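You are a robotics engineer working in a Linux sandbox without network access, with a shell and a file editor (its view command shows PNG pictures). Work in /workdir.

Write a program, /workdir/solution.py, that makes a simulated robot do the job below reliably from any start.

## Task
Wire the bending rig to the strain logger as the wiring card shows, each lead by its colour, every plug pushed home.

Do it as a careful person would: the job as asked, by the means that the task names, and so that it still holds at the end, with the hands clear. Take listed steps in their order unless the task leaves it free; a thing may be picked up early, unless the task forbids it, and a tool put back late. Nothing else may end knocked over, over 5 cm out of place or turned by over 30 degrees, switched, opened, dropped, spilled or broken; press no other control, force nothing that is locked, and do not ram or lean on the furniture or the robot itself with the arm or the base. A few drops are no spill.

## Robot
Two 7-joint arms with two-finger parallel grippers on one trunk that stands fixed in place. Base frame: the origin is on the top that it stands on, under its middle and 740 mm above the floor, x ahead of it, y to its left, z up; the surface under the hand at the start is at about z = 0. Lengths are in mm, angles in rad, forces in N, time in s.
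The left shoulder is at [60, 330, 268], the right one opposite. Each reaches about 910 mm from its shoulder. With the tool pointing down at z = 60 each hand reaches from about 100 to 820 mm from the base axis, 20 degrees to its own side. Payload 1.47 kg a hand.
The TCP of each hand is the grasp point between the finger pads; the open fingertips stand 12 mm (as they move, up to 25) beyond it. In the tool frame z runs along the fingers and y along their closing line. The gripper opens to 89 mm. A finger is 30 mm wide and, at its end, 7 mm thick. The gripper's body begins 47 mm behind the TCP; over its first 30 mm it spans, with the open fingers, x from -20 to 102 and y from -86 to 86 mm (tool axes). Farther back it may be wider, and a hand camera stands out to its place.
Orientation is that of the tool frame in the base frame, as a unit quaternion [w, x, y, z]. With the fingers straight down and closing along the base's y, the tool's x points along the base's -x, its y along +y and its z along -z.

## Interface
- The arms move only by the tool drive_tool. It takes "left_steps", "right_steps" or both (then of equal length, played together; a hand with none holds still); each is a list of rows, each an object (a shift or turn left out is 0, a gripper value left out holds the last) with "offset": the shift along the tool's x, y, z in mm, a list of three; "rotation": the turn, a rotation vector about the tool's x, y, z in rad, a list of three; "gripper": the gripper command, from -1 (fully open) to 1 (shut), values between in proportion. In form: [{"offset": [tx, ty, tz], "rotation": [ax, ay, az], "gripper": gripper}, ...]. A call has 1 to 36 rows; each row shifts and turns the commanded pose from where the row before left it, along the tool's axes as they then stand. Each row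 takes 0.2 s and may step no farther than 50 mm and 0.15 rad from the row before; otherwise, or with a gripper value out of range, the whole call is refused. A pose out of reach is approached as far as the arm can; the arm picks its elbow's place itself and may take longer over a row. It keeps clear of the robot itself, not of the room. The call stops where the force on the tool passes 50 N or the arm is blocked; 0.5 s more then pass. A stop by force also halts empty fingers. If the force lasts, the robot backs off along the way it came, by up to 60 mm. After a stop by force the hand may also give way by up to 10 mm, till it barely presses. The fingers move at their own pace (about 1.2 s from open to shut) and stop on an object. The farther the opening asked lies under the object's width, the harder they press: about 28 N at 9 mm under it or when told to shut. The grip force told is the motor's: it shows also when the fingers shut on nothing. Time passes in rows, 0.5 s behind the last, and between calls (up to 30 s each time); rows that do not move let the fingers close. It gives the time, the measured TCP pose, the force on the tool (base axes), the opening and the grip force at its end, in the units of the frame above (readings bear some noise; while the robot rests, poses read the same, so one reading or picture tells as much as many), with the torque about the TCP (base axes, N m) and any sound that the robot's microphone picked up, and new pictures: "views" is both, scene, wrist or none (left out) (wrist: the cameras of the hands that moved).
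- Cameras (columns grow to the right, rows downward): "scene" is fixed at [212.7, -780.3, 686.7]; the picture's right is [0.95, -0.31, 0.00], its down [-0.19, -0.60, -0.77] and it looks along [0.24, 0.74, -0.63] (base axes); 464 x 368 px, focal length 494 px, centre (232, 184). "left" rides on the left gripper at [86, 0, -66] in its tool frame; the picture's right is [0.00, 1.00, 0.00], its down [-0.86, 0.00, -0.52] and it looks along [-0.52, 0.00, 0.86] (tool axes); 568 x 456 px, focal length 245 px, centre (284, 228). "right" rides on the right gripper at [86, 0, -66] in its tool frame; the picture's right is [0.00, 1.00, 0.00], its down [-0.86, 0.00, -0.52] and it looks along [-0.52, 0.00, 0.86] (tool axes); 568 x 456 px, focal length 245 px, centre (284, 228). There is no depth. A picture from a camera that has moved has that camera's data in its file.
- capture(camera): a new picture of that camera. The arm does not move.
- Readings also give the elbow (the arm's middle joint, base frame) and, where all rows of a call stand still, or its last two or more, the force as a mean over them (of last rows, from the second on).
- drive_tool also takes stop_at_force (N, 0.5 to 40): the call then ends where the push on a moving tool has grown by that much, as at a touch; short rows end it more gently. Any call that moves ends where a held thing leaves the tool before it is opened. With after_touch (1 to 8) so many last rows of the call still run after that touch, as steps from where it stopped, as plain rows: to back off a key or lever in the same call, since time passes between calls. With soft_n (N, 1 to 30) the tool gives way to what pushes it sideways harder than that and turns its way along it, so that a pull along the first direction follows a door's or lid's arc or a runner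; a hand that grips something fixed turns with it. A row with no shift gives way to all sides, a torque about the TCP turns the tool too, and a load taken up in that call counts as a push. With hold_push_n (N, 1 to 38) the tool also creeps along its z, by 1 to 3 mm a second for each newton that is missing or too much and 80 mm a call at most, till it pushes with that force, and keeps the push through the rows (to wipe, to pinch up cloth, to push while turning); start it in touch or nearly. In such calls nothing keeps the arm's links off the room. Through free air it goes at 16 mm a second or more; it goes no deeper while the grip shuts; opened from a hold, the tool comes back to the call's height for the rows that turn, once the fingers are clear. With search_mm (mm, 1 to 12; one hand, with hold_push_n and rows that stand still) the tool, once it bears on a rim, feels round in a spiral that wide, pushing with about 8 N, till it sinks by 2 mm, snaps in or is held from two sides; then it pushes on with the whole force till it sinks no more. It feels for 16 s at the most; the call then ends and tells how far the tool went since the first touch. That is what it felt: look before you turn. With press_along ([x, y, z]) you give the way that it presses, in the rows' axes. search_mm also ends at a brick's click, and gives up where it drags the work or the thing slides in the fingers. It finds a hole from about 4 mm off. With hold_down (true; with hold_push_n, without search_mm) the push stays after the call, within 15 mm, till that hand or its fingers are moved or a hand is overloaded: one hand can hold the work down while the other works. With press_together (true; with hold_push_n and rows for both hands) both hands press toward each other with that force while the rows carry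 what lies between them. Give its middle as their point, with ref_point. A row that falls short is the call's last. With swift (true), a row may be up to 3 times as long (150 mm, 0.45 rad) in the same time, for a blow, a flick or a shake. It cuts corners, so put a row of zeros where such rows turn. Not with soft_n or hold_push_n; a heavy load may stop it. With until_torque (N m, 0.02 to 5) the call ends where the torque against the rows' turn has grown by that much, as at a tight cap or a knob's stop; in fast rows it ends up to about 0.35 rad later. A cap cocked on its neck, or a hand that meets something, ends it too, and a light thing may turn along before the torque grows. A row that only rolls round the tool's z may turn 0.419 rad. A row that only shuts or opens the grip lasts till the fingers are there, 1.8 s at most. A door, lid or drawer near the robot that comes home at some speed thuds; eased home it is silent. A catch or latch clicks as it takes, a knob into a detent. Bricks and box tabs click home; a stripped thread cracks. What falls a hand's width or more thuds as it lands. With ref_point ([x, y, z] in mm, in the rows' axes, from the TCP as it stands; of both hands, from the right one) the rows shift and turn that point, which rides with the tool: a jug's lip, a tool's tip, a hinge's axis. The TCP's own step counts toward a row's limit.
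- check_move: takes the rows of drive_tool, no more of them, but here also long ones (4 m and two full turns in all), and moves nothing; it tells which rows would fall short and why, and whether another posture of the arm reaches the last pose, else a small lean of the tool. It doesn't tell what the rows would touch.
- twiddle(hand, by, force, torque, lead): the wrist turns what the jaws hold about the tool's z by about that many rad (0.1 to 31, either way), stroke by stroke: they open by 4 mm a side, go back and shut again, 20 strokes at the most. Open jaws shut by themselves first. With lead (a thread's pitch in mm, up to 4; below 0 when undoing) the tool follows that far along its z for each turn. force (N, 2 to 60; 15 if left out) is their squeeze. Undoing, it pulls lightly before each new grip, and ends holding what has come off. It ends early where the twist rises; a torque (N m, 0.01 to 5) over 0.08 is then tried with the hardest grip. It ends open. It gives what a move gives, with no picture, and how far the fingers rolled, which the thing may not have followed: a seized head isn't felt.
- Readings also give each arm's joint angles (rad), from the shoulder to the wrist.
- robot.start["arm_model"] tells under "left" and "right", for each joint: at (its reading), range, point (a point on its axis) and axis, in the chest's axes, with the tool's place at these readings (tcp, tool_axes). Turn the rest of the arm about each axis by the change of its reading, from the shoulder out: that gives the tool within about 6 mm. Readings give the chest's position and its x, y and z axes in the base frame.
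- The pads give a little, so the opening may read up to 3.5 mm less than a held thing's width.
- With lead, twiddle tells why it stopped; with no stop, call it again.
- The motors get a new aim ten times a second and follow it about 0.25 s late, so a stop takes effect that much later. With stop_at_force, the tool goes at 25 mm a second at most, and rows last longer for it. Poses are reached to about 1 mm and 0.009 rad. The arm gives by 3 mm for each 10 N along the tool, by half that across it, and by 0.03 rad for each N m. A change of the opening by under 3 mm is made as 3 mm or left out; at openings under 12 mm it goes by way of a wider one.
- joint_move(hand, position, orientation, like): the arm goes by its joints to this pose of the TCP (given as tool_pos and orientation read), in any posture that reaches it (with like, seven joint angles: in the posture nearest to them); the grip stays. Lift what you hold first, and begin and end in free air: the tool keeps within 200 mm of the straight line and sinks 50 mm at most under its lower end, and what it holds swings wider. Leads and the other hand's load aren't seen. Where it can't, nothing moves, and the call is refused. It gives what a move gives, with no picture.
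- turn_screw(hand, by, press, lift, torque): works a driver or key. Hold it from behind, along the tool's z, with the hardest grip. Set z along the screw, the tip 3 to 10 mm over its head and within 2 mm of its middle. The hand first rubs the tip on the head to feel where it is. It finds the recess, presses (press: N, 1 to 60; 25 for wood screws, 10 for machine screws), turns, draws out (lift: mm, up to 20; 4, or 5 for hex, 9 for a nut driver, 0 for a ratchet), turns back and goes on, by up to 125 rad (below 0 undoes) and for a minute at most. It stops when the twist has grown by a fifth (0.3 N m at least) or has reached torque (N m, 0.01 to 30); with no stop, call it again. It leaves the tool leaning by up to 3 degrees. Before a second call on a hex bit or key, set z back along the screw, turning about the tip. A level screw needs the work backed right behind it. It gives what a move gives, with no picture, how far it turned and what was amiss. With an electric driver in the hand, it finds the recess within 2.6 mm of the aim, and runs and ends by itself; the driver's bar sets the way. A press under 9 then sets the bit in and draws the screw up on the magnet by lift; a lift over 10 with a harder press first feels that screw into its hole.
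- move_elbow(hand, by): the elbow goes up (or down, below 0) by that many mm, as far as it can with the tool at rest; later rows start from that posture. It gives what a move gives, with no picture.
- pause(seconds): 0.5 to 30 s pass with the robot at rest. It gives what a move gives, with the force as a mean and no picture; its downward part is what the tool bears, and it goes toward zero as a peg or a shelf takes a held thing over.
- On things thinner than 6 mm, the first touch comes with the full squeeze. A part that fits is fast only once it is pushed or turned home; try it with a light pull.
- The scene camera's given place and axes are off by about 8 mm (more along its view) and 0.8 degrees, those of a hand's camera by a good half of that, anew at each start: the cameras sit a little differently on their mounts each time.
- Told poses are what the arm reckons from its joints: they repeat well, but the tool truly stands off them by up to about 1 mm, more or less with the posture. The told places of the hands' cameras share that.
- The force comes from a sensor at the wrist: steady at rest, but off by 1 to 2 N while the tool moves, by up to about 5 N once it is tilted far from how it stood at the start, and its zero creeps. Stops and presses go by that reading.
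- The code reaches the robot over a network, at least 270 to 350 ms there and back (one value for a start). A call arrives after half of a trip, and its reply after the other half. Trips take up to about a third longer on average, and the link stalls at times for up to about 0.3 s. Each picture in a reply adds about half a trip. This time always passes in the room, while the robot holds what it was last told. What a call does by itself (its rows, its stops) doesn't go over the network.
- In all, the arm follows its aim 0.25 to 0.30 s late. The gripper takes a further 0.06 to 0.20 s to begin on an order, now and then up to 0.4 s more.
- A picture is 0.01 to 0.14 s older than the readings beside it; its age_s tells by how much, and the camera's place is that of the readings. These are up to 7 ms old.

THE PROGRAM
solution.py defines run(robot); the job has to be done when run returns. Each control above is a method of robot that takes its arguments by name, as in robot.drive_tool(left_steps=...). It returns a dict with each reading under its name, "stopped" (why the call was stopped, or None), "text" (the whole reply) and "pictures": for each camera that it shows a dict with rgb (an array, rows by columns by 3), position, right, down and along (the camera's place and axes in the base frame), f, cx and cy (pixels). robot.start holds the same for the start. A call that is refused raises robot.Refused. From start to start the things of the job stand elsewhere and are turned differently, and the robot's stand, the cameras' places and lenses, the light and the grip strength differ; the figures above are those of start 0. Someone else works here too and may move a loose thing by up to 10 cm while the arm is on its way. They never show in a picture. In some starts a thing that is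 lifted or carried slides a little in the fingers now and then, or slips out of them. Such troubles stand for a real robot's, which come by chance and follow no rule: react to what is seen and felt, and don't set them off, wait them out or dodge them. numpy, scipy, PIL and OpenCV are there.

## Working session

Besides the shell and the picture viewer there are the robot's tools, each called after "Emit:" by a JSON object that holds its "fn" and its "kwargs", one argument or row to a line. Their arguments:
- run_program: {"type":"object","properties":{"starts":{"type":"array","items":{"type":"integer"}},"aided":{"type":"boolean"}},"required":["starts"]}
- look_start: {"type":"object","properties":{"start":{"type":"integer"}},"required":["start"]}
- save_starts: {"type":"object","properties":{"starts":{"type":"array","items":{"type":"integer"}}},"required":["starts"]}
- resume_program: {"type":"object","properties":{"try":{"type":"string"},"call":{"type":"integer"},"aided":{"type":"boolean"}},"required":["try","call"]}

Start 0 reads:
time: 0.0
left_tool_pos: [403.3, 227.6, 318.7]
left_orientation: [0.0, 0.0, 1.0, 0.0]
left_ft_force: [0.0, 0.0, 0.0]
left_wrist_torque: [0.0, 0.0, 0.0]
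left_finger_gap: 88.8
left_finger_force: 0.1
left_joint angles: [0.639, -0.431, -0.281, 2.18, -0.119, 1.379, -2.737]
left_elbow: [7.0, 386.9, 555.0]
right_tool_pos: [431.0, -168.7, 299.5]
right_orientation: [0.0, 0.0, 1.0, 0.0]
right_ft_force: [0.0, 0.0, 0.0]
right_wrist_torque: [0.0, 0.0, 0.0]
right_finger_gap: 88.8
right_finger_force: 0.0
right_joint angles: [1.44, -0.421, -0.862, 2.086, -0.323, 1.351, -2.445]
right_elbow: [88.0, -423.1, 549.1]
chest position: [0.1, -0.1, 268.0]
chest axes: [[1.0, -0.0004, 0.0], [0.0004, 1.0, 0.0], [0.0, 0.0, 1.0]]
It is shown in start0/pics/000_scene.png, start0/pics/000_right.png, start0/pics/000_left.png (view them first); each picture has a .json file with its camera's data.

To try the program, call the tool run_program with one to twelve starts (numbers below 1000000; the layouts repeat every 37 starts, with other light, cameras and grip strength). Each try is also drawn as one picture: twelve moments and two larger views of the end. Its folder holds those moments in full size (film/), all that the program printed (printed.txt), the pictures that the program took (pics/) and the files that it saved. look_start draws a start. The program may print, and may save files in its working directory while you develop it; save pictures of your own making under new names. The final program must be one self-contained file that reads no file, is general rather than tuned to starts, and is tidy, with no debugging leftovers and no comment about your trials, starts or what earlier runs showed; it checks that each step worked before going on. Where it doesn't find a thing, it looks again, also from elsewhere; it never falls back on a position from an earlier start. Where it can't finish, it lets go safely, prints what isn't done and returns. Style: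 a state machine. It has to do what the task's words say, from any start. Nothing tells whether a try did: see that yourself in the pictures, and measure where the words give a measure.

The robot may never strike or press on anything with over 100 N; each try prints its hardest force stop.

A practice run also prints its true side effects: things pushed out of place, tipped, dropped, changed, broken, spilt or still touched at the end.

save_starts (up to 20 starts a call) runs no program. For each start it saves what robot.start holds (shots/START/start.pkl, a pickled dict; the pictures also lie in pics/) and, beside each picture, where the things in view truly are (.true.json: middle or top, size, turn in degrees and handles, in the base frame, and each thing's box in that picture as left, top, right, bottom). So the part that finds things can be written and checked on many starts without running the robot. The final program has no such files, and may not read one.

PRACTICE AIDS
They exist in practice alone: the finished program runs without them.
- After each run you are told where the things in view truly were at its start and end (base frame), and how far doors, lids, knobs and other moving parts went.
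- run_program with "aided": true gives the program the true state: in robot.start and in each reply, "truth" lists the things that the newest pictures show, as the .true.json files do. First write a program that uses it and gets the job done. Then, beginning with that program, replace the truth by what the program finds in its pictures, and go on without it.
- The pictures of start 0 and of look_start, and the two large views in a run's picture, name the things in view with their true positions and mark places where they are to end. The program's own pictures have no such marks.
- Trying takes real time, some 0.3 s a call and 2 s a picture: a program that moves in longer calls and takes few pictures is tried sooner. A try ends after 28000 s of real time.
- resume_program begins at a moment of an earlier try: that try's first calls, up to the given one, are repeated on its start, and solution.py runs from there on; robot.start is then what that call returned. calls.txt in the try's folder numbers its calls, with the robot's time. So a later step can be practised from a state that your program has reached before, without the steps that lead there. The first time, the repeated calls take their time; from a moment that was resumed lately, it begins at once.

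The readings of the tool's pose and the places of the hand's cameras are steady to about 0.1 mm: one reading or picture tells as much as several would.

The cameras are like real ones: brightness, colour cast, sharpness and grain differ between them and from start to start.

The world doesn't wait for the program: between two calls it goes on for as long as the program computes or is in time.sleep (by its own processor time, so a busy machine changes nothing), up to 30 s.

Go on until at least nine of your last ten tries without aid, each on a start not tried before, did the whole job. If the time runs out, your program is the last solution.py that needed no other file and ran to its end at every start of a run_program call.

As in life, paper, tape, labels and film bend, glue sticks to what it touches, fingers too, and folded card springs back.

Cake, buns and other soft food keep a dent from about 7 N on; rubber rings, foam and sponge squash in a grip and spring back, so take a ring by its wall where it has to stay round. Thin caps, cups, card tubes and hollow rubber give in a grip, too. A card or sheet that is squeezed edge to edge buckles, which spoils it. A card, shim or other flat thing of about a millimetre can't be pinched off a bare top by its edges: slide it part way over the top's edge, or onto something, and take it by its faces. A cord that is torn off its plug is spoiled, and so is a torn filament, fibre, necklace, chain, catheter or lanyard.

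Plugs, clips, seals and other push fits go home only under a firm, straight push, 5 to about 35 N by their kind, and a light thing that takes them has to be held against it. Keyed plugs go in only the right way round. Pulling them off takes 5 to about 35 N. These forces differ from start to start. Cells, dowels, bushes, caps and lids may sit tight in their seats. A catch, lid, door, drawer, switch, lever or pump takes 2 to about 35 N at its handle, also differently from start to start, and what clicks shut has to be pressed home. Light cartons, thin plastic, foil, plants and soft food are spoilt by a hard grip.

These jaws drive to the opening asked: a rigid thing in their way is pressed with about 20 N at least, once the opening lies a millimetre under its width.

```bash
cd /workdir && ls -laR . | head -50 && cat start0/pics/*.json
```

```text
.:
total 16
drwxr-xr-x  4 agent agent 4096 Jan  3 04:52 .
drwxr-xr-x 22 root  root  4096 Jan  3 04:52 ..
drwxr-xr-x  2 agent agent 4096 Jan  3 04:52 pics
drwxr-xr-x  3 agent agent 4096 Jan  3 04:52 start0

./pics:
total 8
drwxr-xr-x 2 agent agent 4096 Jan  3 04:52 .
drwxr-xr-x 4 agent agent 4096 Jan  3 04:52 ..

./start0:
total 12
drwxr-xr-x 3 agent agent 4096 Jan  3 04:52 .
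drwxr-xr-x 4 agent agent 4096 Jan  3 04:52 ..
drwxr-xr-x 2 agent agent 4096 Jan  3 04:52 pics

./start0/pics:
total 972
drwxr-xr-x 2 agent agent   4096 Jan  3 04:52 .
drwxr-xr-x 3 agent agent   4096 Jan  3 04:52 ..
-rw-r--r-- 1 agent agent    192 Jan  1  1970 000_left.json
-rw-r--r-- 1 agent agent 352430 Jan  1  1970 000_left.png
-rw-r--r-- 1 agent agent    194 Jan  1  1970 000_right.json
-rw-r--r-- 1 agent agent 320844 Jan  1  1970 000_right.png
-rw-r--r-- 1 agent agent    195 Jan  1  1970 000_scene.json
-rw-r--r-- 1 agent agent 291624 Jan  1  1970 000_scene.png
{"position": [316.4, 227.5, 384.6], "right": [0.0004, 1.0, -0.0004], "down": [0.8553, -0.0001, 0.518], "along": [0.518, -0.0005, -0.8553], "f": 244.7, "cx": 284.0, "cy": 228.0, "age_s": 0.094}{"position": [343.7, -167.6, 367.0], "right": [0.0003, 1.0, -0.0015], "down": [0.8551, 0.0005, 0.5184], "along": [0.5184, -0.0015, -0.8551], "f": 244.7, "cx": 284.0, "cy": 228.0, "age_s": 0.083}{"position": [212.7, -780.3, 686.7], "right": [0.9516, -0.3072, 0.0], "down": [-0.1943, -0.6019, -0.7746], "along": [0.238, 0.7371, -0.6325], "f": 493.5, "cx": 232.0, "cy": 184.0, "age_s": 0.084}
```

View /workdir/start0/pics/000_scene.png

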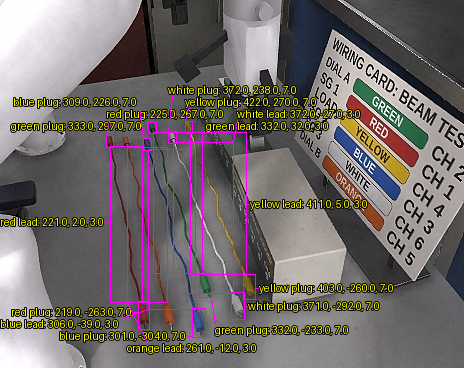

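View /workdir/start0/pics/000_right.png

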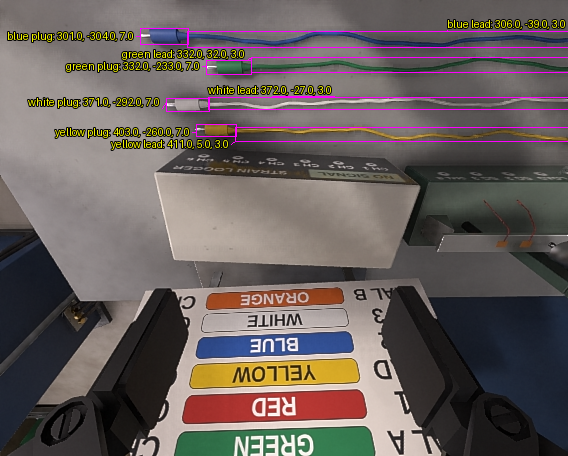

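View /workdir/start0/pics/000_left.png

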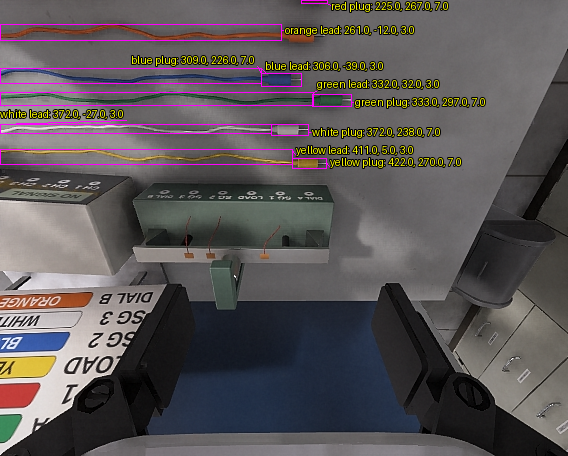

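Emit:
{"fn": "save_starts", "kwargs": {
  "starts": [0,1,2,3,4,5,6,7,8,9,10,11,12,13,14,15,16,17,18,19]
}}

```text
shots/0: start.pkl, pics/000_scene.true.json, pics/000_right.true.json, pics/000_left.true.json
shots/1: start.pkl, pics/000_scene.true.json, pics/000_right.true.json, pics/000_left.true.json
shots/2: start.pkl, pics/000_scene.true.json, pics/000_right.true.json, pics/000_left.true.json
shots/3: start.pkl, pics/000_scene.true.json, pics/000_right.true.json, pics/000_left.true.json
shots/4: start.pkl, pics/000_scene.true.json, pics/000_right.true.json, pics/000_left.true.json
shots/5: start.pkl, pics/000_scene.true.json, pics/000_right.true.json, pics/000_left.true.json
shots/6: start.pkl, pics/000_scene.true.json, pics/000_right.true.json, pics/000_left.true.json
shots/7: start.pkl, pics/000_scene.true.json, pics/000_right.true.json, pics/000_left.true.json
shots/8: start.pkl, pics/000_scene.true.json, pics/000_right.true.json, pics/000_left.true.json
shots/9: start.pkl, pics/000_scene.true.json, pics/000_right.true.json, pics/000_left.true.json
shots/10: start.pkl, pics/000_scene.true.json, pics/000_right.true.json, pics/000_left.true.json
shots/11: start.pkl, pics/000_scene.true.json, pics/000_right.true.json, pics/000_left.true.json
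shots/12: start.pkl, pics/000_scene.true.json, pics/000_right.true.json, pics/000_left.true.json
shots/13: start.pkl, pics/000_scene.true.json, pics/000_right.true.json, pics/000_left.true.json
shots/14: start.pkl, pics/000_scene.true.json, pics/000_right.true.json, pics/000_left.true.json
shots/15: start.pkl, pics/000_scene.true.json, pics/000_right.true.json, pics/000_left.true.json
shots/16: start.pkl, pics/000_scene.true.json, pics/000_right.true.json, pics/000_left.true.json
shots/17: start.pkl, pics/000_scene.true.json, pics/000_right.true.json, pics/000_left.true.json
shots/18: start.pkl, pics/000_scene.true.json, pics/000_right.true.json, pics/000_left.true.json
shots/19: start.pkl, pics/000_scene.true.json, pics/000_right.true.json, pics/000_left.true.json
```

```bash
cd /workdir && ls -R shots/0; for f in shots/0/pics/*.true.json; do echo $f; cat $f; echo; done; python3 -c "
import pickle
d=pickle.load(open('shots/0/start.pkl','rb'))
for k,v in d.items():
    if k=='pictures':
        for c,p in v.items(): print(c,{a:(b if a!='rgb' else b.shape) for a,b in p.items()})
    else: print(k,v)
"; python3 -c "
import cv2,scipy,numpy,PIL; print(cv2.__version__,scipy.__version__,numpy.__version__,PIL.__version__)
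from PIL import features; print(features.check('freetype2'))"
```

```text
shots/0:
pics
start.pkl

shots/0/pics:
000_left.json
000_left.png
000_left.true.json
000_right.json
000_right.png
000_right.true.json
000_scene.json
000_scene.png
000_scene.true.json
shots/0/pics/000_left.true.json
{"time_s": 0.0, "things": [{"name": "green lead", "centre": [332.0, 32.0, 3.0], "corners": [[332.0, -208.0, 7.0], [332.0, -208.0, 7.0], [333.0, 272.0, 7.0], [333.0, 272.0, 7.0]], "top_z": 8.0, "box": [0, 92, 313, 105]}, {"name": "green plug", "centre": [333.0, 297.0, 7.0], "size": [14.0, 14.0, 54.0], "yaw": 0.0, "tilt": 90, "foot_top_z": [0.0, 14.0], "box": [312, 94, 351, 106]}, {"name": "green plug", "centre": [332.0, -233.0, 7.0], "size": [14.0, 14.0, 54.0], "yaw": -1.0, "tilt": 90, "foot_top_z": [0.0, 14.0]}, {"name": "red lead", "centre": [221.0, 2.0, 3.0], "corners": [[219.0, -238.0, 7.0], [219.0, -238.0, 7.0], [224.0, 242.0, 7.0], [224.0, 242.0, 7.0]], "top_z": 8.0}, {"name": "red plug", "centre": [225.0, 267.0, 7.0], "size": [14.0, 14.0, 54.0], "yaw": -1.0, "tilt": 90, "foot_top_z": [0.0, 14.0], "box": [301, 0, 327, 3]}, {"name": "red plug", "centre": [219.0, -263.0, 7.0], "size": [14.0, 14.0, 54.0], "yaw": -2.0, "tilt": 90, "foot_top_z": [0.0, 14.0]}, {"name": "yellow lead", "centre": [411.0, 5.0, 3.0], "corners": [[403.0, -235.0, 7.0], [421.0, 245.0, 7.0], [421.0, 245.0, 7.0], [403.0, -235.0, 7.0]], "top_z": 8.0, "box": [0, 149, 292, 164]}, {"name": "yellow plug", "centre": [422.0, 270.0, 7.0], "size": [14.0, 14.0, 54.0], "yaw": 178.0, "tilt": 90, "foot_top_z": [0.0, 14.0], "box": [292, 158, 326, 168]}, {"name": "yellow plug", "centre": [403.0, -260.0, 7.0], "size": [14.0, 14.0, 54.0], "yaw": -2.0, "tilt": 90, "foot_top_z": [0.0, 14.0]}, {"name": "blue lead", "centre": [306.0,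 -39.0, 3.0], "corners": [[301.0, -279.0, 7.0], [301.0, -279.0, 7.0], [309.0, 201.0, 7.0], [309.0, 201.0, 7.0]], "top_z": 8.0, "box": [0, 68, 261, 83]}, {"name": "blue plug", "centre": [309.0, 226.0, 7.0], "size": [14.0, 14.0, 54.0], "yaw": -1.0, "tilt": 90, "foot_top_z": [-2.0, 15.0], "box": [261, 73, 301, 86]}, {"name": "blue plug", "centre": [301.0, -304.0, 7.0], "size": [14.0, 14.0, 54.0], "yaw": 179.0, "tilt": 90, "foot_top_z": [-2.0, 15.0]}, {"name": "white lead", "centre": [372.0, -27.0, 3.0], "corners": [[371.0, -267.0, 7.0], [371.0, -267.0, 7.0], [372.0, 213.0, 7.0], [372.0, 213.0, 7.0]], "top_z": 8.0, "box": [0, 124, 271, 133]}, {"name": "white plug", "centre": [372.0, 238.0, 7.0], "size": [14.0, 14.0, 54.0], "yaw": -179.0, "tilt": 90, "foot_top_z": [0.0, 14.0], "box": [271, 124, 308, 135]}, {"name": "white plug", "centre": [371.0, -292.0, 7.0], "size": [14.0, 14.0, 54.0], "yaw": -180.0, "tilt": 90, "foot_top_z": [0.0, 14.0]}, {"name": "orange lead", "centre": [261.0, -12.0, 3.0], "corners": [[258.0, -252.0, 7.0], [258.0, -252.0, 7.0], [262.0, 228.0, 7.0], [262.0, 228.0, 7.0]], "top_z": 8.0, "box": [0, 24, 281, 40]}]}
shots/0/pics/000_right.true.json
{"time_s": 0.0, "things": [{"name": "green lead", "centre": [332.0, 32.0, 3.0], "corners": [[332.0, -208.0, 7.0], [332.0, -208.0, 7.0], [333.0, 272.0, 7.0], [333.0, 272.0, 7.0]], "top_z": 8.0, "box": [251, 57, 568, 72]}, {"name": "green plug", "centre": [333.0, 297.0, 7.0], "size": [14.0, 14.0, 54.0], "yaw": 0.0, "tilt": 90, "foot_top_z": [0.0, 14.0]}, {"name": "green plug", "centre": [332.0, -233.0, 7.0], "size": [14.0, 14.0, 54.0], "yaw": -1.0, "tilt": 90, "foot_top_z": [0.0, 14.0], "box": [206, 60, 251, 74]}, {"name": "red lead", "centre": [221.0, 2.0, 3.0], "corners": [[219.0, -238.0, 7.0], [219.0, -238.0, 7.0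], [224.0, 242.0, 7.0], [224.0, 242.0, 7.0]], "top_z": 8.0}, {"name": "red plug", "centre": [225.0, 267.0, 7.0], "size": [14.0, 14.0, 54.0], "yaw": -1.0, "tilt": 90, "foot_top_z": [0.0, 14.0]}, {"name": "red plug", "centre": [219.0, -263.0, 7.0], "size": [14.0, 14.0, 54.0], "yaw": -2.0, "tilt": 90, "foot_top_z": [0.0, 14.0]}, {"name": "yellow lead", "centre": [411.0, 5.0, 3.0], "corners": [[403.0, -235.0, 7.0], [421.0, 245.0, 7.0], [421.0, 245.0, 7.0], [403.0, -235.0, 7.0]], "top_z": 8.0, "box": [235, 127, 568, 141]}, {"name": "yellow plug", "centre": [422.0, 270.0, 7.0], "size": [14.0, 14.0, 54.0], "yaw": 178.0, "tilt": 90, "foot_top_z": [0.0, 14.0]}, {"name": "yellow plug", "centre": [403.0, -260.0, 7.0], "size": [14.0, 14.0, 54.0], "yaw": -2.0, "tilt": 90, "foot_top_z": [0.0, 14.0], "box": [196, 124, 236, 136]}, {"name": "blue lead", "centre": [306.0, -39.0, 3.0], "corners": [[301.0, -279.0, 7.0], [301.0, -279.0, 7.0], [309.0, 201.0, 7.0], [309.0, 201.0, 7.0]], "top_z": 8.0, "box": [187, 31, 568, 47]}, {"name": "blue plug", "centre": [309.0, 226.0, 7.0], "size": [14.0, 14.0, 54.0], "yaw": -1.0, "tilt": 90, "foot_top_z": [-2.0, 15.0]}, {"name": "blue plug", "centre": [301.0, -304.0, 7.0], "size": [14.0, 14.0, 54.0], "yaw": 179.0, "tilt": 90, "foot_top_z": [-2.0, 15.0], "box": [140, 28, 188, 44]}, {"name": "white lead", "centre": [372.0, -27.0, 3.0], "corners": [[371.0, -267.0, 7.0], [371.0, -267.0, 7.0], [372.0, 213.0, 7.0], [372.0, 213.0, 7.0]], "top_z": 8.0, "box": [208, 97, 568, 109]}, {"name": "white plug", "centre": [372.0, 238.0, 7.0], "size": [14.0, 14.0, 54.0], "yaw": -179.0, "tilt": 90, "foot_top_z": [0.0, 14.0]}, {"name": "white plug", "centre": [371.0, -292.0, 7.0], "size": [14.0, 14.0, 54.0], "yaw": -180.0, "tilt": 90, "foot_top_z": [0.0, 14.0], "box": [166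, 98, 209, 111]}, {"name": "orange lead", "centre": [261.0, -12.0, 3.0], "corners": [[258.0, -252.0, 7.0], [258.0, -252.0, 7.0], [262.0, 228.0, 7.0], [262.0, 228.0, 7.0]], "top_z": 8.0}]}
shots/0/pics/000_scene.true.json
{"time_s": 0.0, "things": [{"name": "green lead", "centre": [332.0, 32.0, 3.0], "corners": [[332.0, -208.0, 7.0], [332.0, -208.0, 7.0], [333.0, 272.0, 7.0], [333.0, 272.0, 7.0]], "top_z": 8.0, "box": [153, 132, 202, 273]}, {"name": "green plug", "centre": [333.0, 297.0, 7.0], "size": [14.0, 14.0, 54.0], "yaw": 0.0, "tilt": 90, "foot_top_z": [0.0, 14.0], "box": [148, 122, 156, 133]}, {"name": "green plug", "centre": [332.0, -233.0, 7.0], "size": [14.0, 14.0, 54.0], "yaw": -1.0, "tilt": 90, "foot_top_z": [0.0, 14.0], "box": [199, 273, 211, 297]}, {"name": "red lead", "centre": [221.0, 2.0, 3.0], "corners": [[219.0, -238.0, 7.0], [219.0, -238.0, 7.0], [224.0, 242.0, 7.0], [224.0, 242.0, 7.0]], "top_z": 8.0, "box": [110, 146, 142, 302]}, {"name": "red plug", "centre": [225.0, 267.0, 7.0], "size": [14.0, 14.0, 54.0], "yaw": -1.0, "tilt": 90, "foot_top_z": [0.0, 14.0], "box": [106, 135, 113, 147]}, {"name": "red plug", "centre": [219.0, -263.0, 7.0], "size": [14.0, 14.0, 54.0], "yaw": -2.0, "tilt": 90, "foot_top_z": [0.0, 14.0], "box": [138, 301, 149, 329]}, {"name": "yellow lead", "centre": [411.0, 5.0, 3.0], "corners": [[403.0, -235.0, 7.0], [421.0, 245.0, 7.0], [421.0, 245.0, 7.0], [403.0, -235.0, 7.0]], "top_z": 8.0, "box": [190, 132, 246, 274]}, {"name": "yellow plug", "centre": [422.0, 270.0, 7.0], "size": [14.0, 14.0, 54.0], "yaw": 178.0, "tilt": 90, "foot_top_z": [0.0, 14.0], "box": [185, 121, 192, 133]}, {"name": "yellow plug", "centre": [403.0, -260.0, 7.0], "size": [14.0, 14.0, 54.0], "yaw": -2.0, "tilt": 90, "foot_top_z": [0.0, 14.0], "box": [243,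 274, 255, 299]}, {"name": "blue lead", "centre": [306.0, -39.0, 3.0], "corners": [[301.0, -279.0, 7.0], [301.0, -279.0, 7.0], [309.0, 201.0, 7.0], [309.0, 201.0, 7.0]], "top_z": 8.0, "box": [148, 149, 195, 309]}, {"name": "blue plug", "centre": [309.0, 226.0, 7.0], "size": [14.0, 14.0, 54.0], "yaw": -1.0, "tilt": 90, "foot_top_z": [-2.0, 15.0], "box": [143, 138, 151, 150]}, {"name": "blue plug", "centre": [301.0, -304.0, 7.0], "size": [14.0, 14.0, 54.0], "yaw": 179.0, "tilt": 90, "foot_top_z": [-2.0, 15.0], "box": [192, 308, 205, 337]}, {"name": "white lead", "centre": [372.0, -27.0, 3.0], "corners": [[371.0, -267.0, 7.0], [371.0, -267.0, 7.0], [372.0, 213.0, 7.0], [372.0, 213.0, 7.0]], "top_z": 8.0, "box": [173, 142, 233, 293]}, {"name": "white plug", "centre": [372.0, 238.0, 7.0], "size": [14.0, 14.0, 54.0], "yaw": -179.0, "tilt": 90, "foot_top_z": [0.0, 14.0], "box": [168, 131, 176, 143]}, {"name": "white plug", "centre": [371.0, -292.0, 7.0], "size": [14.0, 14.0, 54.0], "yaw": -180.0, "tilt": 90, "foot_top_z": [0.0, 14.0], "box": [231, 292, 244, 319]}, {"name": "orange lead", "centre": [261.0, -12.0, 3.0], "corners": [[258.0, -252.0, 7.0], [258.0, -252.0, 7.0], [262.0, 228.0, 7.0], [262.0, 228.0, 7.0]], "top_z": 8.0, "box": [127, 147, 167, 302]}]}
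stopped None
text time: 0.0
left_tool_pos: [403.3, 227.6, 318.7]
left_orientation: [0.0, 0.0, 1.0, 0.0]
left_ft_force: [0.0, 0.0, 0.0]
left_wrist_torque: [0.0, 0.0, 0.0]
left_finger_gap: 88.8
left_finger_force: 0.1
left_joint angles: [0.639, -0.431, -0.281, 2.18, -0.119, 1.379, -2.737]
left_elbow: [7.0, 386.9, 555.0]
right_tool_pos: [431.0, -168.7, 299.5]
right_orientation: [0.0, 0.0, 1.0, 0.0]
right_ft_force: [0.0, 0.0, 0.0]
right_wrist_torque: [0.0, 0.0, 0.0]
right_finger_gap: 88.8
right_finger_force: 0.0
right_joint angles: [1.44, -0.421, -0.862, 2.086, -0.323, 1.351, -2.445]
right_elbow: [88.0, -423.1, 549.1]
chest position: [0.1, -0.1, 268.0]
chest axes: [[1.0, -0.0004, 0.0], [0.0004, 1.0, 0.0], [0.0, 0.0, 1.0]]
time 0.0
left_tool_pos [403.3, 227.6, 318.7]
left_orientation [0.0, 0.0, 1.0, 0.0]
left_ft_force [0.0, 0.0, 0.0]
left_wrist_torque [0.0, 0.0, 0.0]
left_finger_gap 88.8
left_finger_force 0.1
left_joint angles [0.639, -0.431, -0.281, 2.18, -0.119, 1.379, -2.737]
left_elbow [7.0, 386.9, 555.0]
right_tool_pos [431.0, -168.7, 299.5]
right_orientation [0.0, 0.0, 1.0, 0.0]
right_ft_force [0.0, 0.0, 0.0]
right_wrist_torque [0.0, 0.0, 0.0]
right_finger_gap 88.8
right_finger_force 0.0
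right_joint angles [1.44, -0.421, -0.862, 2.086, -0.323, 1.351, -2.445]
right_elbow [88.0, -423.1, 549.1]
chest position [0.1, -0.1, 268.0]
chest axes [[1.0, -0.0004, 0.0], [0.0004, 1.0, 0.0], [0.0, 0.0, 1.0]]
scene {'position': array([ 212.7, -780.3,  686.7]), 'right': array([ 0.9516, -0.3072,  0.    ]), 'down': array([-0.1943, -0.6019, -0.7746]), 'along': array([ 0.238 ,  0.7371, -0.6325]), 'f': 493.5, 'cx': 232.0, 'cy': 184.0, 'age_s': 0.084, 'rgb': (368, 464, 3)}
right {'position': array([ 343.7, -167.6,  367. ]), 'right': array([ 3.0e-04,  1.0e+00, -1.5e-03]), 'down': array([8.551e-01, 5.000e-04, 5.184e-01]), 'along': array([ 0.5184, -0.0015, -0.8551]), 'f': 244.7, 'cx': 284.0, 'cy': 228.0, 'age_s': 0.083, 'rgb': (456, 568, 3)}
left {'position': array([316.4, 227.5, 384.6]), 'right': array([ 4.e-04,  1.e+00, -4.e-04]), 'down': array([ 8.553e-01, -1.000e-04,  5.180e-01]), 'along': array([ 5.180e-01, -5.000e-04, -8.553e-01]), 'f': 244.7, 'cx': 284.0, 'cy': 228.0, 'age_s': 0.094, 'rgb': (456, 568, 3)}
arm_model {'left': {'at': [0.63862, -0.43162, -0.28082, 2.18027, -0.11921, 1.37968, -2.73685], 'range': [[-3.05433, 3.05433], [-2.02458, 2.05949], [-3.05433, 3.05433], [-0.05236, 3.15905], [-3.05433, 3.05433], [-1.65806, 3.10669], [-3.05433, 3.05433]], 'point': [[60.0, 330.0, 0.0], [60.0, 330.0, 0.0], [-38.4, 403.1, 266.2], [7.0, 387.4, 287.3], [333.1, 257.6, 297.6], [333.1, 257.6, 297.6], [403.0, 227.7, 200.6]], 'axis': [[0.0, 0.0, -1.0], [0.5961, 0.8029, 0.0], [0.336, -0.2494, -0.9083], [0.3706, 0.9215, -0.116], [-0.9023, 0.3868, 0.1904], [0.3941, 0.9191, 0.0007], [0.0, -0.0008, 1.0]], 'slides': [False, False, False, False, False, False, False], 'tcp': [403.0, 227.9, 50.8], 'tool_axes': [[-1.0, 0.0003, 0.0], [0.0003, 1.0, 0.0008], [0.0, 0.0008, -1.0]]}, 'right': {'at':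 [1.4399, -0.42062, -0.86254, 2.08532, -0.32358, 1.35106, -2.44573], 'range': [[-3.05433, 3.05433], [-2.02458, 2.05949], [-3.05433, 3.05433], [-0.05236, 3.15905], [-3.05433, 3.05433], [-1.65806, 3.10669], [-3.05433, 3.05433]], 'point': [[60.0, -330.0, 0.0], [60.0, -330.0, 0.0], [44.4, -448.6, 267.5], [88.0, -422.9, 281.4], [372.7, -217.4, 278.5], [372.7, -217.4, 278.5], [431.1, -168.7, 181.5]], 'axis': [[0.0, 0.0, 1.0], [-0.9914, 0.1306, 0.0], [-0.0533, -0.4049, 0.9128], [-0.5544, 0.7723, 0.3102], [0.7493, 0.6254, -0.2179], [-0.6408, 0.7677, -0.0002], [0.0002, -0.0001, -1.0]], 'slides': [False, False, False, False, False, False, False], 'tcp': [431.1, -168.7, 31.7], 'tool_axes': [[-1.0, 0.0003, -0.0002], [0.0003, 1.0, -0.0001], [0.0002, -0.0001, -1.0]]}}
4.12.0 1.16.1 2.3.5 12.3.0
True
```

Emit:
{"fn": "save_starts", "kwargs": {
  "starts": [20,21,22,23,24,25,26]
}}

```text
shots/20: start.pkl, pics/000_scene.true.json, pics/000_right.true.json, pics/000_left.true.json
shots/21: start.pkl, pics/000_scene.true.json, pics/000_right.true.json, pics/000_left.true.json
shots/22: start.pkl, pics/000_scene.true.json, pics/000_right.true.json, pics/000_left.true.json
shots/23: start.pkl, pics/000_scene.true.json, pics/000_right.true.json, pics/000_left.true.json
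shots/24: start.pkl, pics/000_scene.true.json, pics/000_right.true.json, pics/000_left.true.json
shots/25: start.pkl, pics/000_scene.true.json, pics/000_right.true.json, pics/000_left.true.json
shots/26: start.pkl, pics/000_scene.true.json, pics/000_right.true.json, pics/000_left.true.json
```

```bash
cd /workdir && mkdir -p tmp && cat > mont.py <<'E'
import sys,cv2,numpy as np
def mont(ims,cols,out,scale=1):
    ims=[cv2.imread(i) if isinstance(i,str) else i for i in ims]
    h=max(i.shape[0] for i in ims); w=max(i.shape[1] for i in ims)
    rows=(len(ims)+cols-1)//cols
    M=np.zeros((rows*h,cols*w,3),np.uint8)
    for k,i in enumerate(ims):
        if i.ndim==2: i=cv2.cvtColor(i,cv2.COLOR_GRAY2BGR)
        M[k//cols*h:k//cols*h+i.shape[0],k%cols*w:k%cols*w+i.shape[1]]=i
    if scale!=1: M=cv2.resize(M,None,fx=scale,fy=scale,interpolation=cv2.INTER_CUBIC if scale>1 else cv2.INTER_AREA)
    cv2.imwrite(out,M)
if __name__=='__main__':
    mont(sys.argv[4:],int(sys.argv[2]),sys.argv[1],float(sys.argv[3]))
E
python3 mont.py tmp/a.png 4 1 shots/{0..11}/pics/000_scene.png; python3 mont.py tmp/b.png 3 1 shots/{1..3}/pics/000_right.png shots/{1..3}/pics/000_left.png shots/{4..6}/pics/000_right.png
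```

```text
(no output)
```

View /workdir/tmp/a.png

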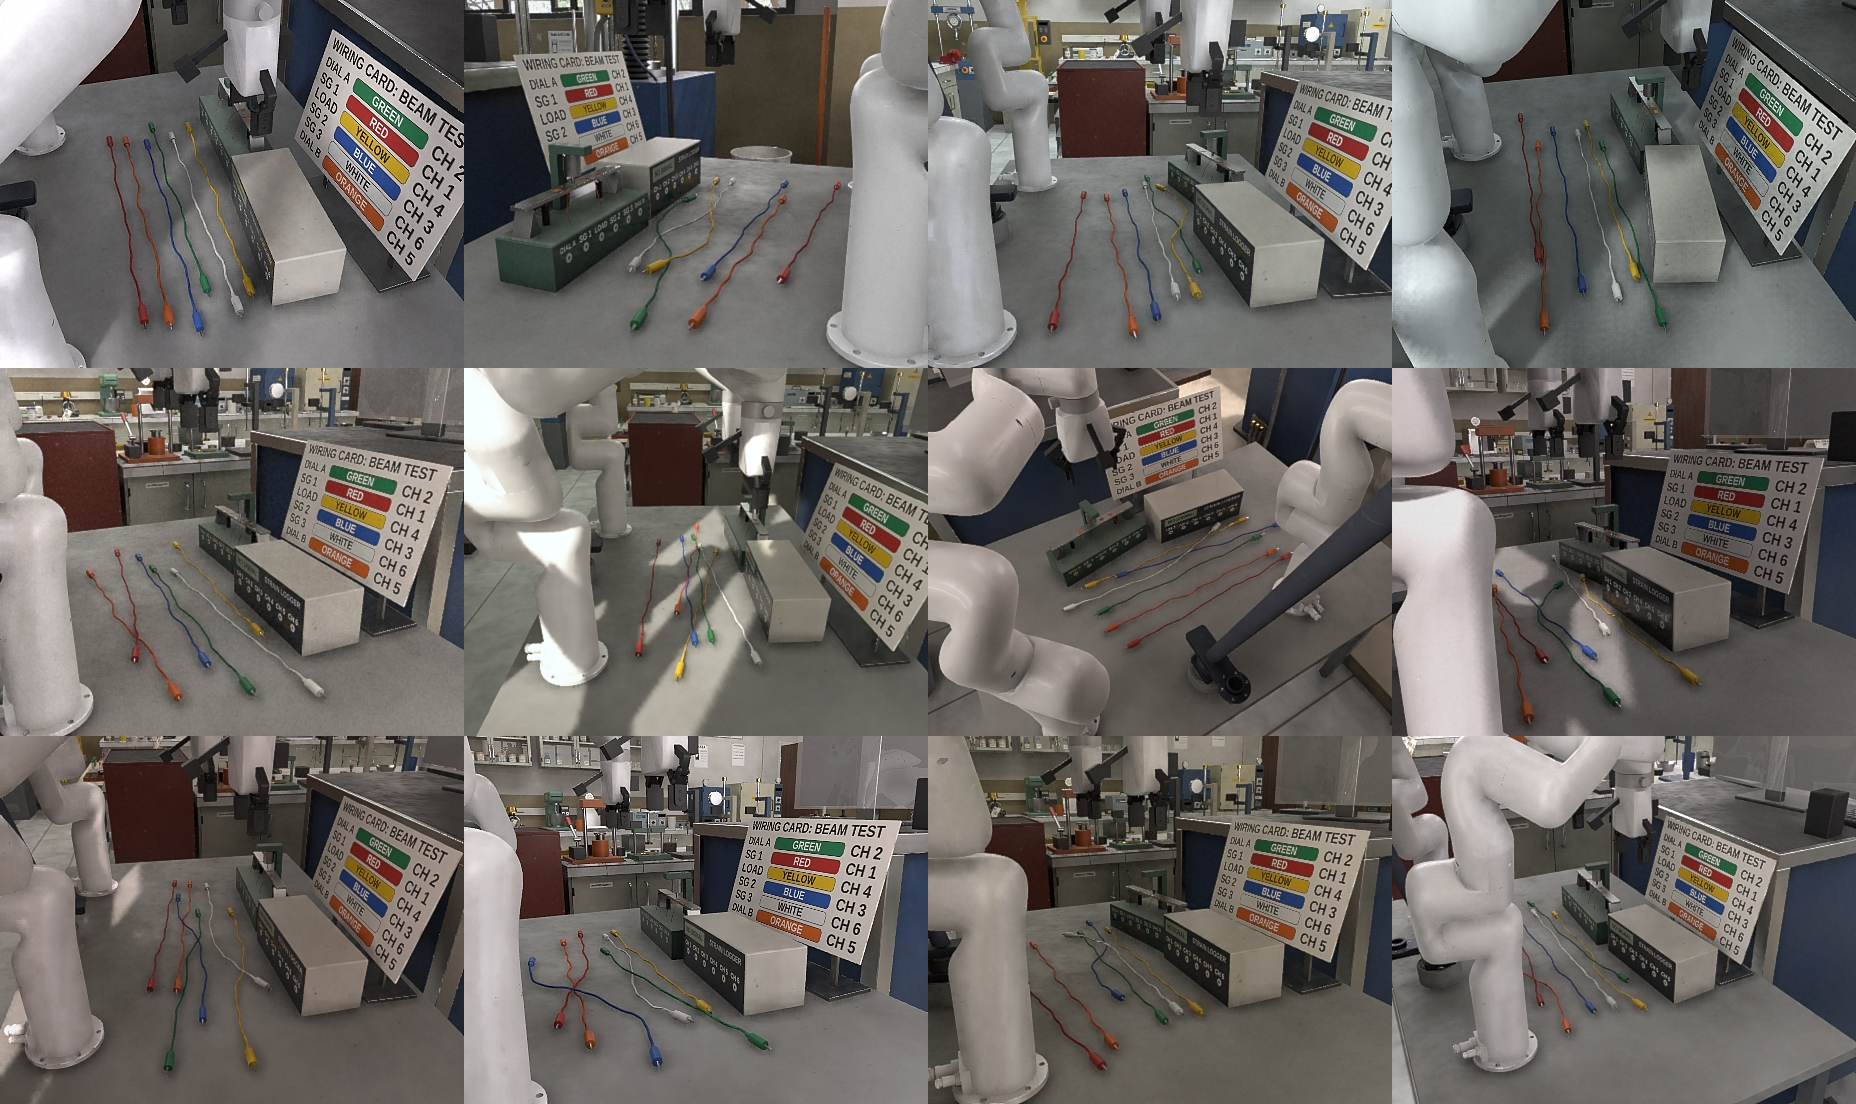

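View /workdir/tmp/b.png

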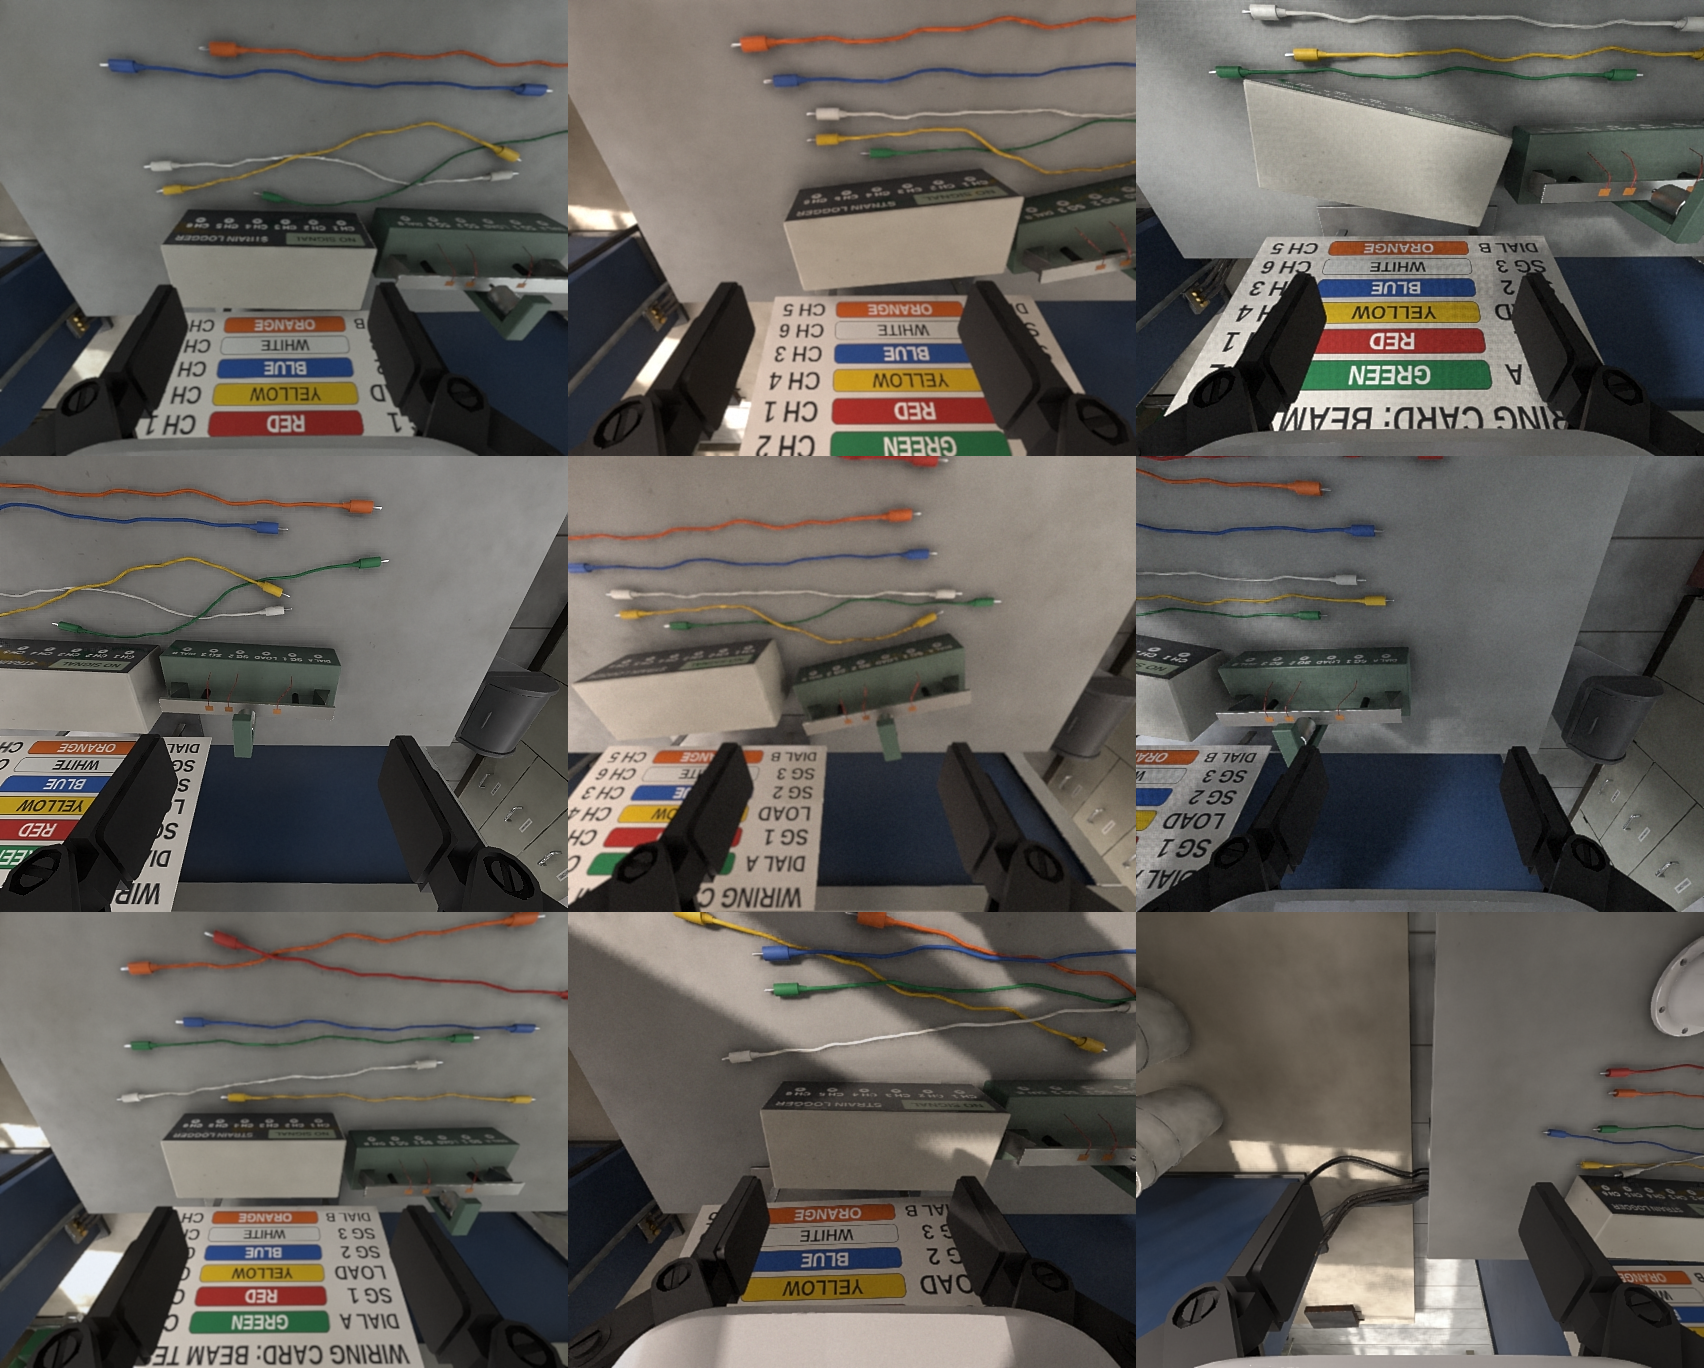

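```bash
cd /workdir && python3 mont.py tmp/a.png 4 1 shots/{12..26}/pics/000_scene.png; python3 - <<'E'
import pickle,json,numpy as np
for s in range(27):
    d=pickle.load(open(f'shots/{s}/start.pkl','rb'))
    print(s,d['left_tool_pos'],d['right_tool_pos'],d['left_orientation'],d['chest position'],d['arm_model']['left']['point'][0],d['arm_model']['right']['point'][0],'f',d['pictures']['left']['f'],d['pictures']['right']['f'],d['pictures']['left']['rgb'].shape)
    for h in ('left','right'):
        p=d['pictures'][h]; print('    cam',h,np.round(p['position']-d[h+'_tool_pos'],1),p['along'],end='')
    print()
E
```

```text
0 [403.3, 227.6, 318.7] [431.0, -168.7, 299.5] [0.0, 0.0, 1.0, 0.0] [0.1, -0.1, 268.0] [60.0, 330.0, 0.0] [60.0, -330.0, 0.0] f 244.7 244.7 (456, 568, 3)
    cam left [-86.9  -0.1  65.9] [ 5.180e-01 -5.000e-04 -8.553e-01]    cam right [-87.3   1.1  67.5] [ 0.5184 -0.0015 -0.8551]
1 [388.2, 252.7, 358.9] [378.6, -100.4, 305.3] [0.001, 0.0, 1.0, 0.001] [-0.1, -0.1, 268.0] [60.0, 330.0, 0.0] [60.0, -330.0, 0.0] f 244.7 244.7 (456, 568, 3)
    cam left [-86.7  -0.7  65.6] [ 0.5194  0.0019 -0.8546]    cam right [-87.2   1.4  67.2] [ 5.178e-01  2.000e-04 -8.555e-01]
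2 [374.0, 116.0, 361.4] [405.8, -221.8, 312.1] [0.0, 0.0, 1.0, 0.0] [-0.1, 0.0, 268.2] [60.0, 330.0, 0.0] [60.0, -330.0, 0.0] f 244.7 244.7 (456, 568, 3)
    cam left [-86.5  -0.2  66. ] [ 5.180e-01  7.000e-04 -8.554e-01]    cam right [-87.1   1.3  67. ] [ 5.178e-01  4.000e-04 -8.554e-01]
3 [365.8, 429.6, 327.1] [462.6, -18.6, 328.2] [0.0, 0.001, 1.0, 0.0] [0.1, -0.0, 268.1] [60.0, 330.0, 0.0] [60.0, -330.0, 0.0] f 244.7 244.7 (456, 568, 3)
    cam left [-84.8  -0.3  63.3] [ 5.165e-01  7.000e-04 -8.564e-01]    cam right [-87.6   1.5  67. ] [ 5.174e-01  7.000e-04 -8.558e-01]
4 [377.8, 103.1, 399.6] [357.0, -161.4, 377.1] [0.0, 0.0, 1.0, 0.0] [-0.0, 0.2, 267.9] [60.0, 330.0, 0.0] [60.0, -330.0, 0.0] f 244.7 244.7 (456, 568, 3)
    cam left [-86.4  -0.2  66.3] [ 5.176e-01  6.000e-04 -8.557e-01]    cam right [-87.3   1.5  67.2] [ 5.176e-01  2.000e-04 -8.556e-01]
5 [437.4, 150.9, 292.4] [421.5, -190.7, 290.2] [0.0, 0.0, 1.0, 0.0] [-0.1, 0.2, 268.1] [60.0, 330.0, 0.0] [60.0, -330.0, 0.0] f 244.7 244.7 (456, 568, 3)
    cam left [-86.9  -0.3  65.8] [ 5.160e-01  4.000e-04 -8.566e-01]    cam right [-91.3   1.2  64.7] [ 5.158e-01 -2.000e-04 -8.568e-01]
6 [384.2, 77.7, 386.5] [147.9, -720.8, 339.1] [0.0, -0.001, 1.0, 0.0] [0.0, 0.1, 267.8] [60.0, 330.0, 0.0] [60.0, -330.0, 0.0] f 244.7 244.7 (456, 568, 3)
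    cam left [-86.5  -0.7  66. ] [ 0.5159  0.0024 -0.8566]    cam right [-87.1   1.1  67.3] [ 5.159e-01  5.000e-04 -8.566e-01]
7 [410.7, 213.7, 322.2] [383.8, -79.0, 330.3] [0.001, 0.0, 1.0, 0.0] [-0.1, -0.1, 268.0] [60.0, 330.0, 0.0] [60.0, -330.0, 0.0] f 244.7 244.7 (456, 568, 3)
    cam left [-86.5   0.   65.8] [ 5.193e-01  2.000e-04 -8.546e-01]    cam right [-87.4   0.6  67.4] [ 0.5179  0.0024 -0.8555]
8 [375.7, 111.1, 320.7] [394.9, -241.3, 342.6] [0.0, 0.0, 1.0, 0.0] [-0.1, -0.0, 267.9] [60.0, 330.0, 0.0] [60.0, -330.0, 0.0] f 244.7 244.7 (456, 568, 3)
    cam left [-86.5  -0.5  66.2] [ 0.5172 -0.0009 -0.8559]    cam right [-87.3   1.2  67.1] [ 0.5183 -0.0016 -0.8552]
9 [421.5, 327.4, 298.4] [382.9, -83.2, 343.2] [-0.001, 0.0, 1.0, 0.0] [0.1, -0.1, 268.1] [60.0, 330.0, 0.0] [60.0, -330.0, 0.0] f 244.7 244.7 (456, 568, 3)
    cam left [-86.3  -0.5  66. ] [ 0.516   0.0019 -0.8566]    cam right [-87.2   1.3  67.9] [ 5.173e-01  3.000e-04 -8.558e-01]
10 [349.8, 176.3, 334.2] [361.7, -150.6, 331.7] [0.0, 0.0, 1.0, 0.0] [0.0, -0.0, 268.0] [60.0, 330.0, 0.0] [60.0, -330.0, 0.0] f 244.7 244.7 (456, 568, 3)
    cam left [-86.4  -0.3  66.1] [ 5.182e-01 -1.000e-04 -8.553e-01]    cam right [-87.4   1.   67.1] [ 5.183e-01 -4.000e-04 -8.552e-01]
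11 [428.0, 175.7, 293.5] [427.2, -178.1, 302.6] [0.0, 0.0, 1.0, 0.0] [-0.1, 0.0, 267.9] [60.0, 330.0, 0.0] [60.0, -330.0, 0.0] f 244.7 244.7 (456, 568, 3)
    cam left [-86.2  -0.3  66. ] [ 0.5179 -0.0012 -0.8555]    cam right [-87.5   1.2  67.2] [ 0.5186 -0.0019 -0.855 ]
12 [383.4, 79.8, 399.2] [355.6, -164.0, 322.7] [0.0, 0.001, 1.0, 0.0] [-0.1, -0.1, 268.0] [60.0, 330.0, 0.0] [60.0, -330.0, 0.0] f 244.7 244.7 (456, 568, 3)
    cam left [-86.5  -0.4  66. ] [ 0.517  -0.0019 -0.856 ]    cam right [-87.4   1.1  67.1] [ 0.5166 -0.0014 -0.8562]
13 [373.8, 116.6, 335.1] [346.2, -183.8, 363.0] [0.0, 0.0, 1.0, -0.001] [-0.0, 0.0, 268.1] [60.0, 330.0, 0.0] [60.0, -330.0, 0.0] f 244.7 244.7 (456, 568, 3)
    cam left [-86.6  -0.2  65.8] [ 0.5181 -0.001  -0.8553]    cam right [-87.4   1.3  67. ] [ 0.5191  0.0011 -0.8547]
14 [375.0, 112.4, 359.5] [414.6, -205.9, 315.5] [0.0, 0.001, 1.0, 0.0] [-0.2, -0.1, 268.1] [60.0, 330.0, 0.0] [60.0, -330.0, 0.0] f 244.7 244.7 (456, 568, 3)
    cam left [-86.6  -0.3  66.1] [ 0.5175 -0.0011 -0.8556]    cam right [-87.6   1.2  67.2] [ 0.5173 -0.0011 -0.8558]
15 [336.2, 318.1, 364.2] [461.6, -29.7, 344.0] [0.0, 0.0, 1.0, 0.0] [0.1, -0.1, 267.9] [60.0, 330.0, 0.0] [60.0, -330.0, 0.0] f 244.7 244.7 (456, 568, 3)
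    cam left [-86.4  -0.5  65.7] [ 0.5159 -0.0021 -0.8567]    cam right [-87.2   1.3  67.6] [ 0.5149 -0.0017 -0.8572]
16 [343.8, 187.2, 399.4] [365.2, -140.9, 340.8] [0.0, 0.0, 1.0, 0.0] [0.1, 0.1, 268.1] [60.0, 330.0, 0.0] [60.0, -330.0, 0.0] f 244.7 244.7 (456, 568, 3)
    cam left [-86.6  -0.3  66. ] [ 5.174e-01 -8.000e-04 -8.557e-01]    cam right [-87.4   1.2  67.1] [ 5.168e-01 -2.000e-04 -8.561e-01]
17 [357.0, 161.5, 400.1] [368.2, -135.4, 349.5] [0.001, 0.0, 1.0, 0.0] [0.1, 0.2, 267.9] [60.0, 330.0, 0.0] [60.0, -330.0, 0.0] f 244.7 244.7 (456, 568, 3)
    cam left [-86.5  -0.4  66.1] [ 5.196e-01  5.000e-04 -8.544e-01]    cam right [-87.3   1.5  67.4] [ 5.157e-01 -2.000e-04 -8.568e-01]
18 [376.3, 108.4, 302.6] [376.0, -269.6, 317.0] [-0.001, 0.0, 1.0, 0.0] [0.1, -0.0, 268.1] [60.0, 330.0, 0.0] [60.0, -330.0, 0.0] f 244.7 244.7 (456, 568, 3)
    cam left [-86.5  -0.2  66.3] [ 0.5149 -0.0012 -0.8572]    cam right [-87.2   1.2  67.2] [ 0.5171 -0.0017 -0.8559]
19 [396.9, 238.4, 331.4] [372.4, -121.3, 298.9] [0.0, -0.001, 1.0, 0.0] [-0.0, 0.1, 268.0] [60.0, 330.0, 0.0] [60.0, -330.0, 0.0] f 244.7 244.7 (456, 568, 3)
    cam left [-86.6  -0.4  65.7] [ 5.181e-01  7.000e-04 -8.553e-01]    cam right [-87.9   1.5  66.9] [ 5.177e-01 -8.000e-04 -8.555e-01]
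20 [366.7, 136.7, 323.9] [355.9, -163.4, 369.5] [0.0, 0.0, 1.0, 0.001] [0.2, 0.1, 267.8] [60.0, 330.0, 0.0] [60.0, -330.0, 0.0] f 244.7 244.7 (456, 568, 3)
    cam left [-86.4  -0.1  65.9] [ 5.184e-01  6.000e-04 -8.551e-01]    cam right [-87.1   1.5  67.2] [ 5.197e-01 -4.000e-04 -8.544e-01]
21 [385.3, 69.7, 299.2] [318.2, -228.1, 400.1] [0.0, 0.0, 1.0, 0.0] [-0.2, 0.1, 267.9] [60.0, 330.0, 0.0] [60.0, -330.0, 0.0] f 244.7 244.7 (456, 568, 3)
    cam left [-86.4  -0.1  65.9] [ 5.174e-01  4.000e-04 -8.557e-01]    cam right [-87.2   0.9  67.2] [ 5.172e-01  1.000e-04 -8.559e-01]
22 [397.9, 235.9, 301.9] [380.2, -92.5, 331.9] [0.001, 0.0, 1.0, 0.0] [0.0, -0.1, 267.9] [60.0, 330.0, 0.0] [60.0, -330.0, 0.0] f 244.7 244.7 (456, 568, 3)
    cam left [-86.5  -0.2  66.1] [ 0.5182 -0.0021 -0.8553]    cam right [-87.2   1.2  67.3] [ 0.5176 -0.0019 -0.8557]
23 [430.6, 168.8, 306.1] [360.5, -152.0, 330.4] [0.001, 0.002, 1.0, 0.0] [0.0, 0.1, 268.1] [60.0, 330.0, 0.0] [60.0, -330.0, 0.0] f 244.7 244.7 (456, 568, 3)
    cam left [-86.5   0.   65.9] [ 0.5177 -0.0026 -0.8555]    cam right [-87.2   1.   67.2] [ 5.171e-01 -6.000e-04 -8.559e-01]
24 [354.5, 166.5, 387.5] [352.9, -171.3, 368.5] [0.0, 0.0, 1.0, 0.0] [0.0, -0.1, 268.1] [60.0, 330.0, 0.0] [60.0, -330.0, 0.0] f 244.7 244.7 (456, 568, 3)
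    cam left [-86.7  -0.2  66. ] [ 5.17e-01 -5.00e-04 -8.56e-01]    cam right [-87.5   1.1  67.1] [ 5.174e-01 -4.000e-04 -8.558e-01]
25 [404.2, 225.1, 291.7] [354.9, -165.6, 338.7] [0.0, 0.0, 1.0, 0.0] [0.0, -0.1, 268.1] [60.0, 330.0, 0.0] [60.0, -330.0, 0.0] f 244.7 244.7 (456, 568, 3)
    cam left [-86.7  -0.2  66. ] [ 0.5155 -0.0015 -0.8569]    cam right [-87.7   1.   67.5] [ 5.164e-01 -5.000e-04 -8.564e-01]
26 [357.6, 159.4, 332.8] [354.4, -167.1, 368.3] [-0.001, -0.001, 1.0, 0.0] [0.1, -0.1, 268.1] [60.0, 330.0, 0.0] [60.0, -330.0, 0.0] f 244.7 244.7 (456, 568, 3)
    cam left [-86.7  -0.6  66. ] [ 0.5162  0.     -0.8565]    cam right [-87.3   1.1  67.3] [ 0.5181 -0.001  -0.8553]
```

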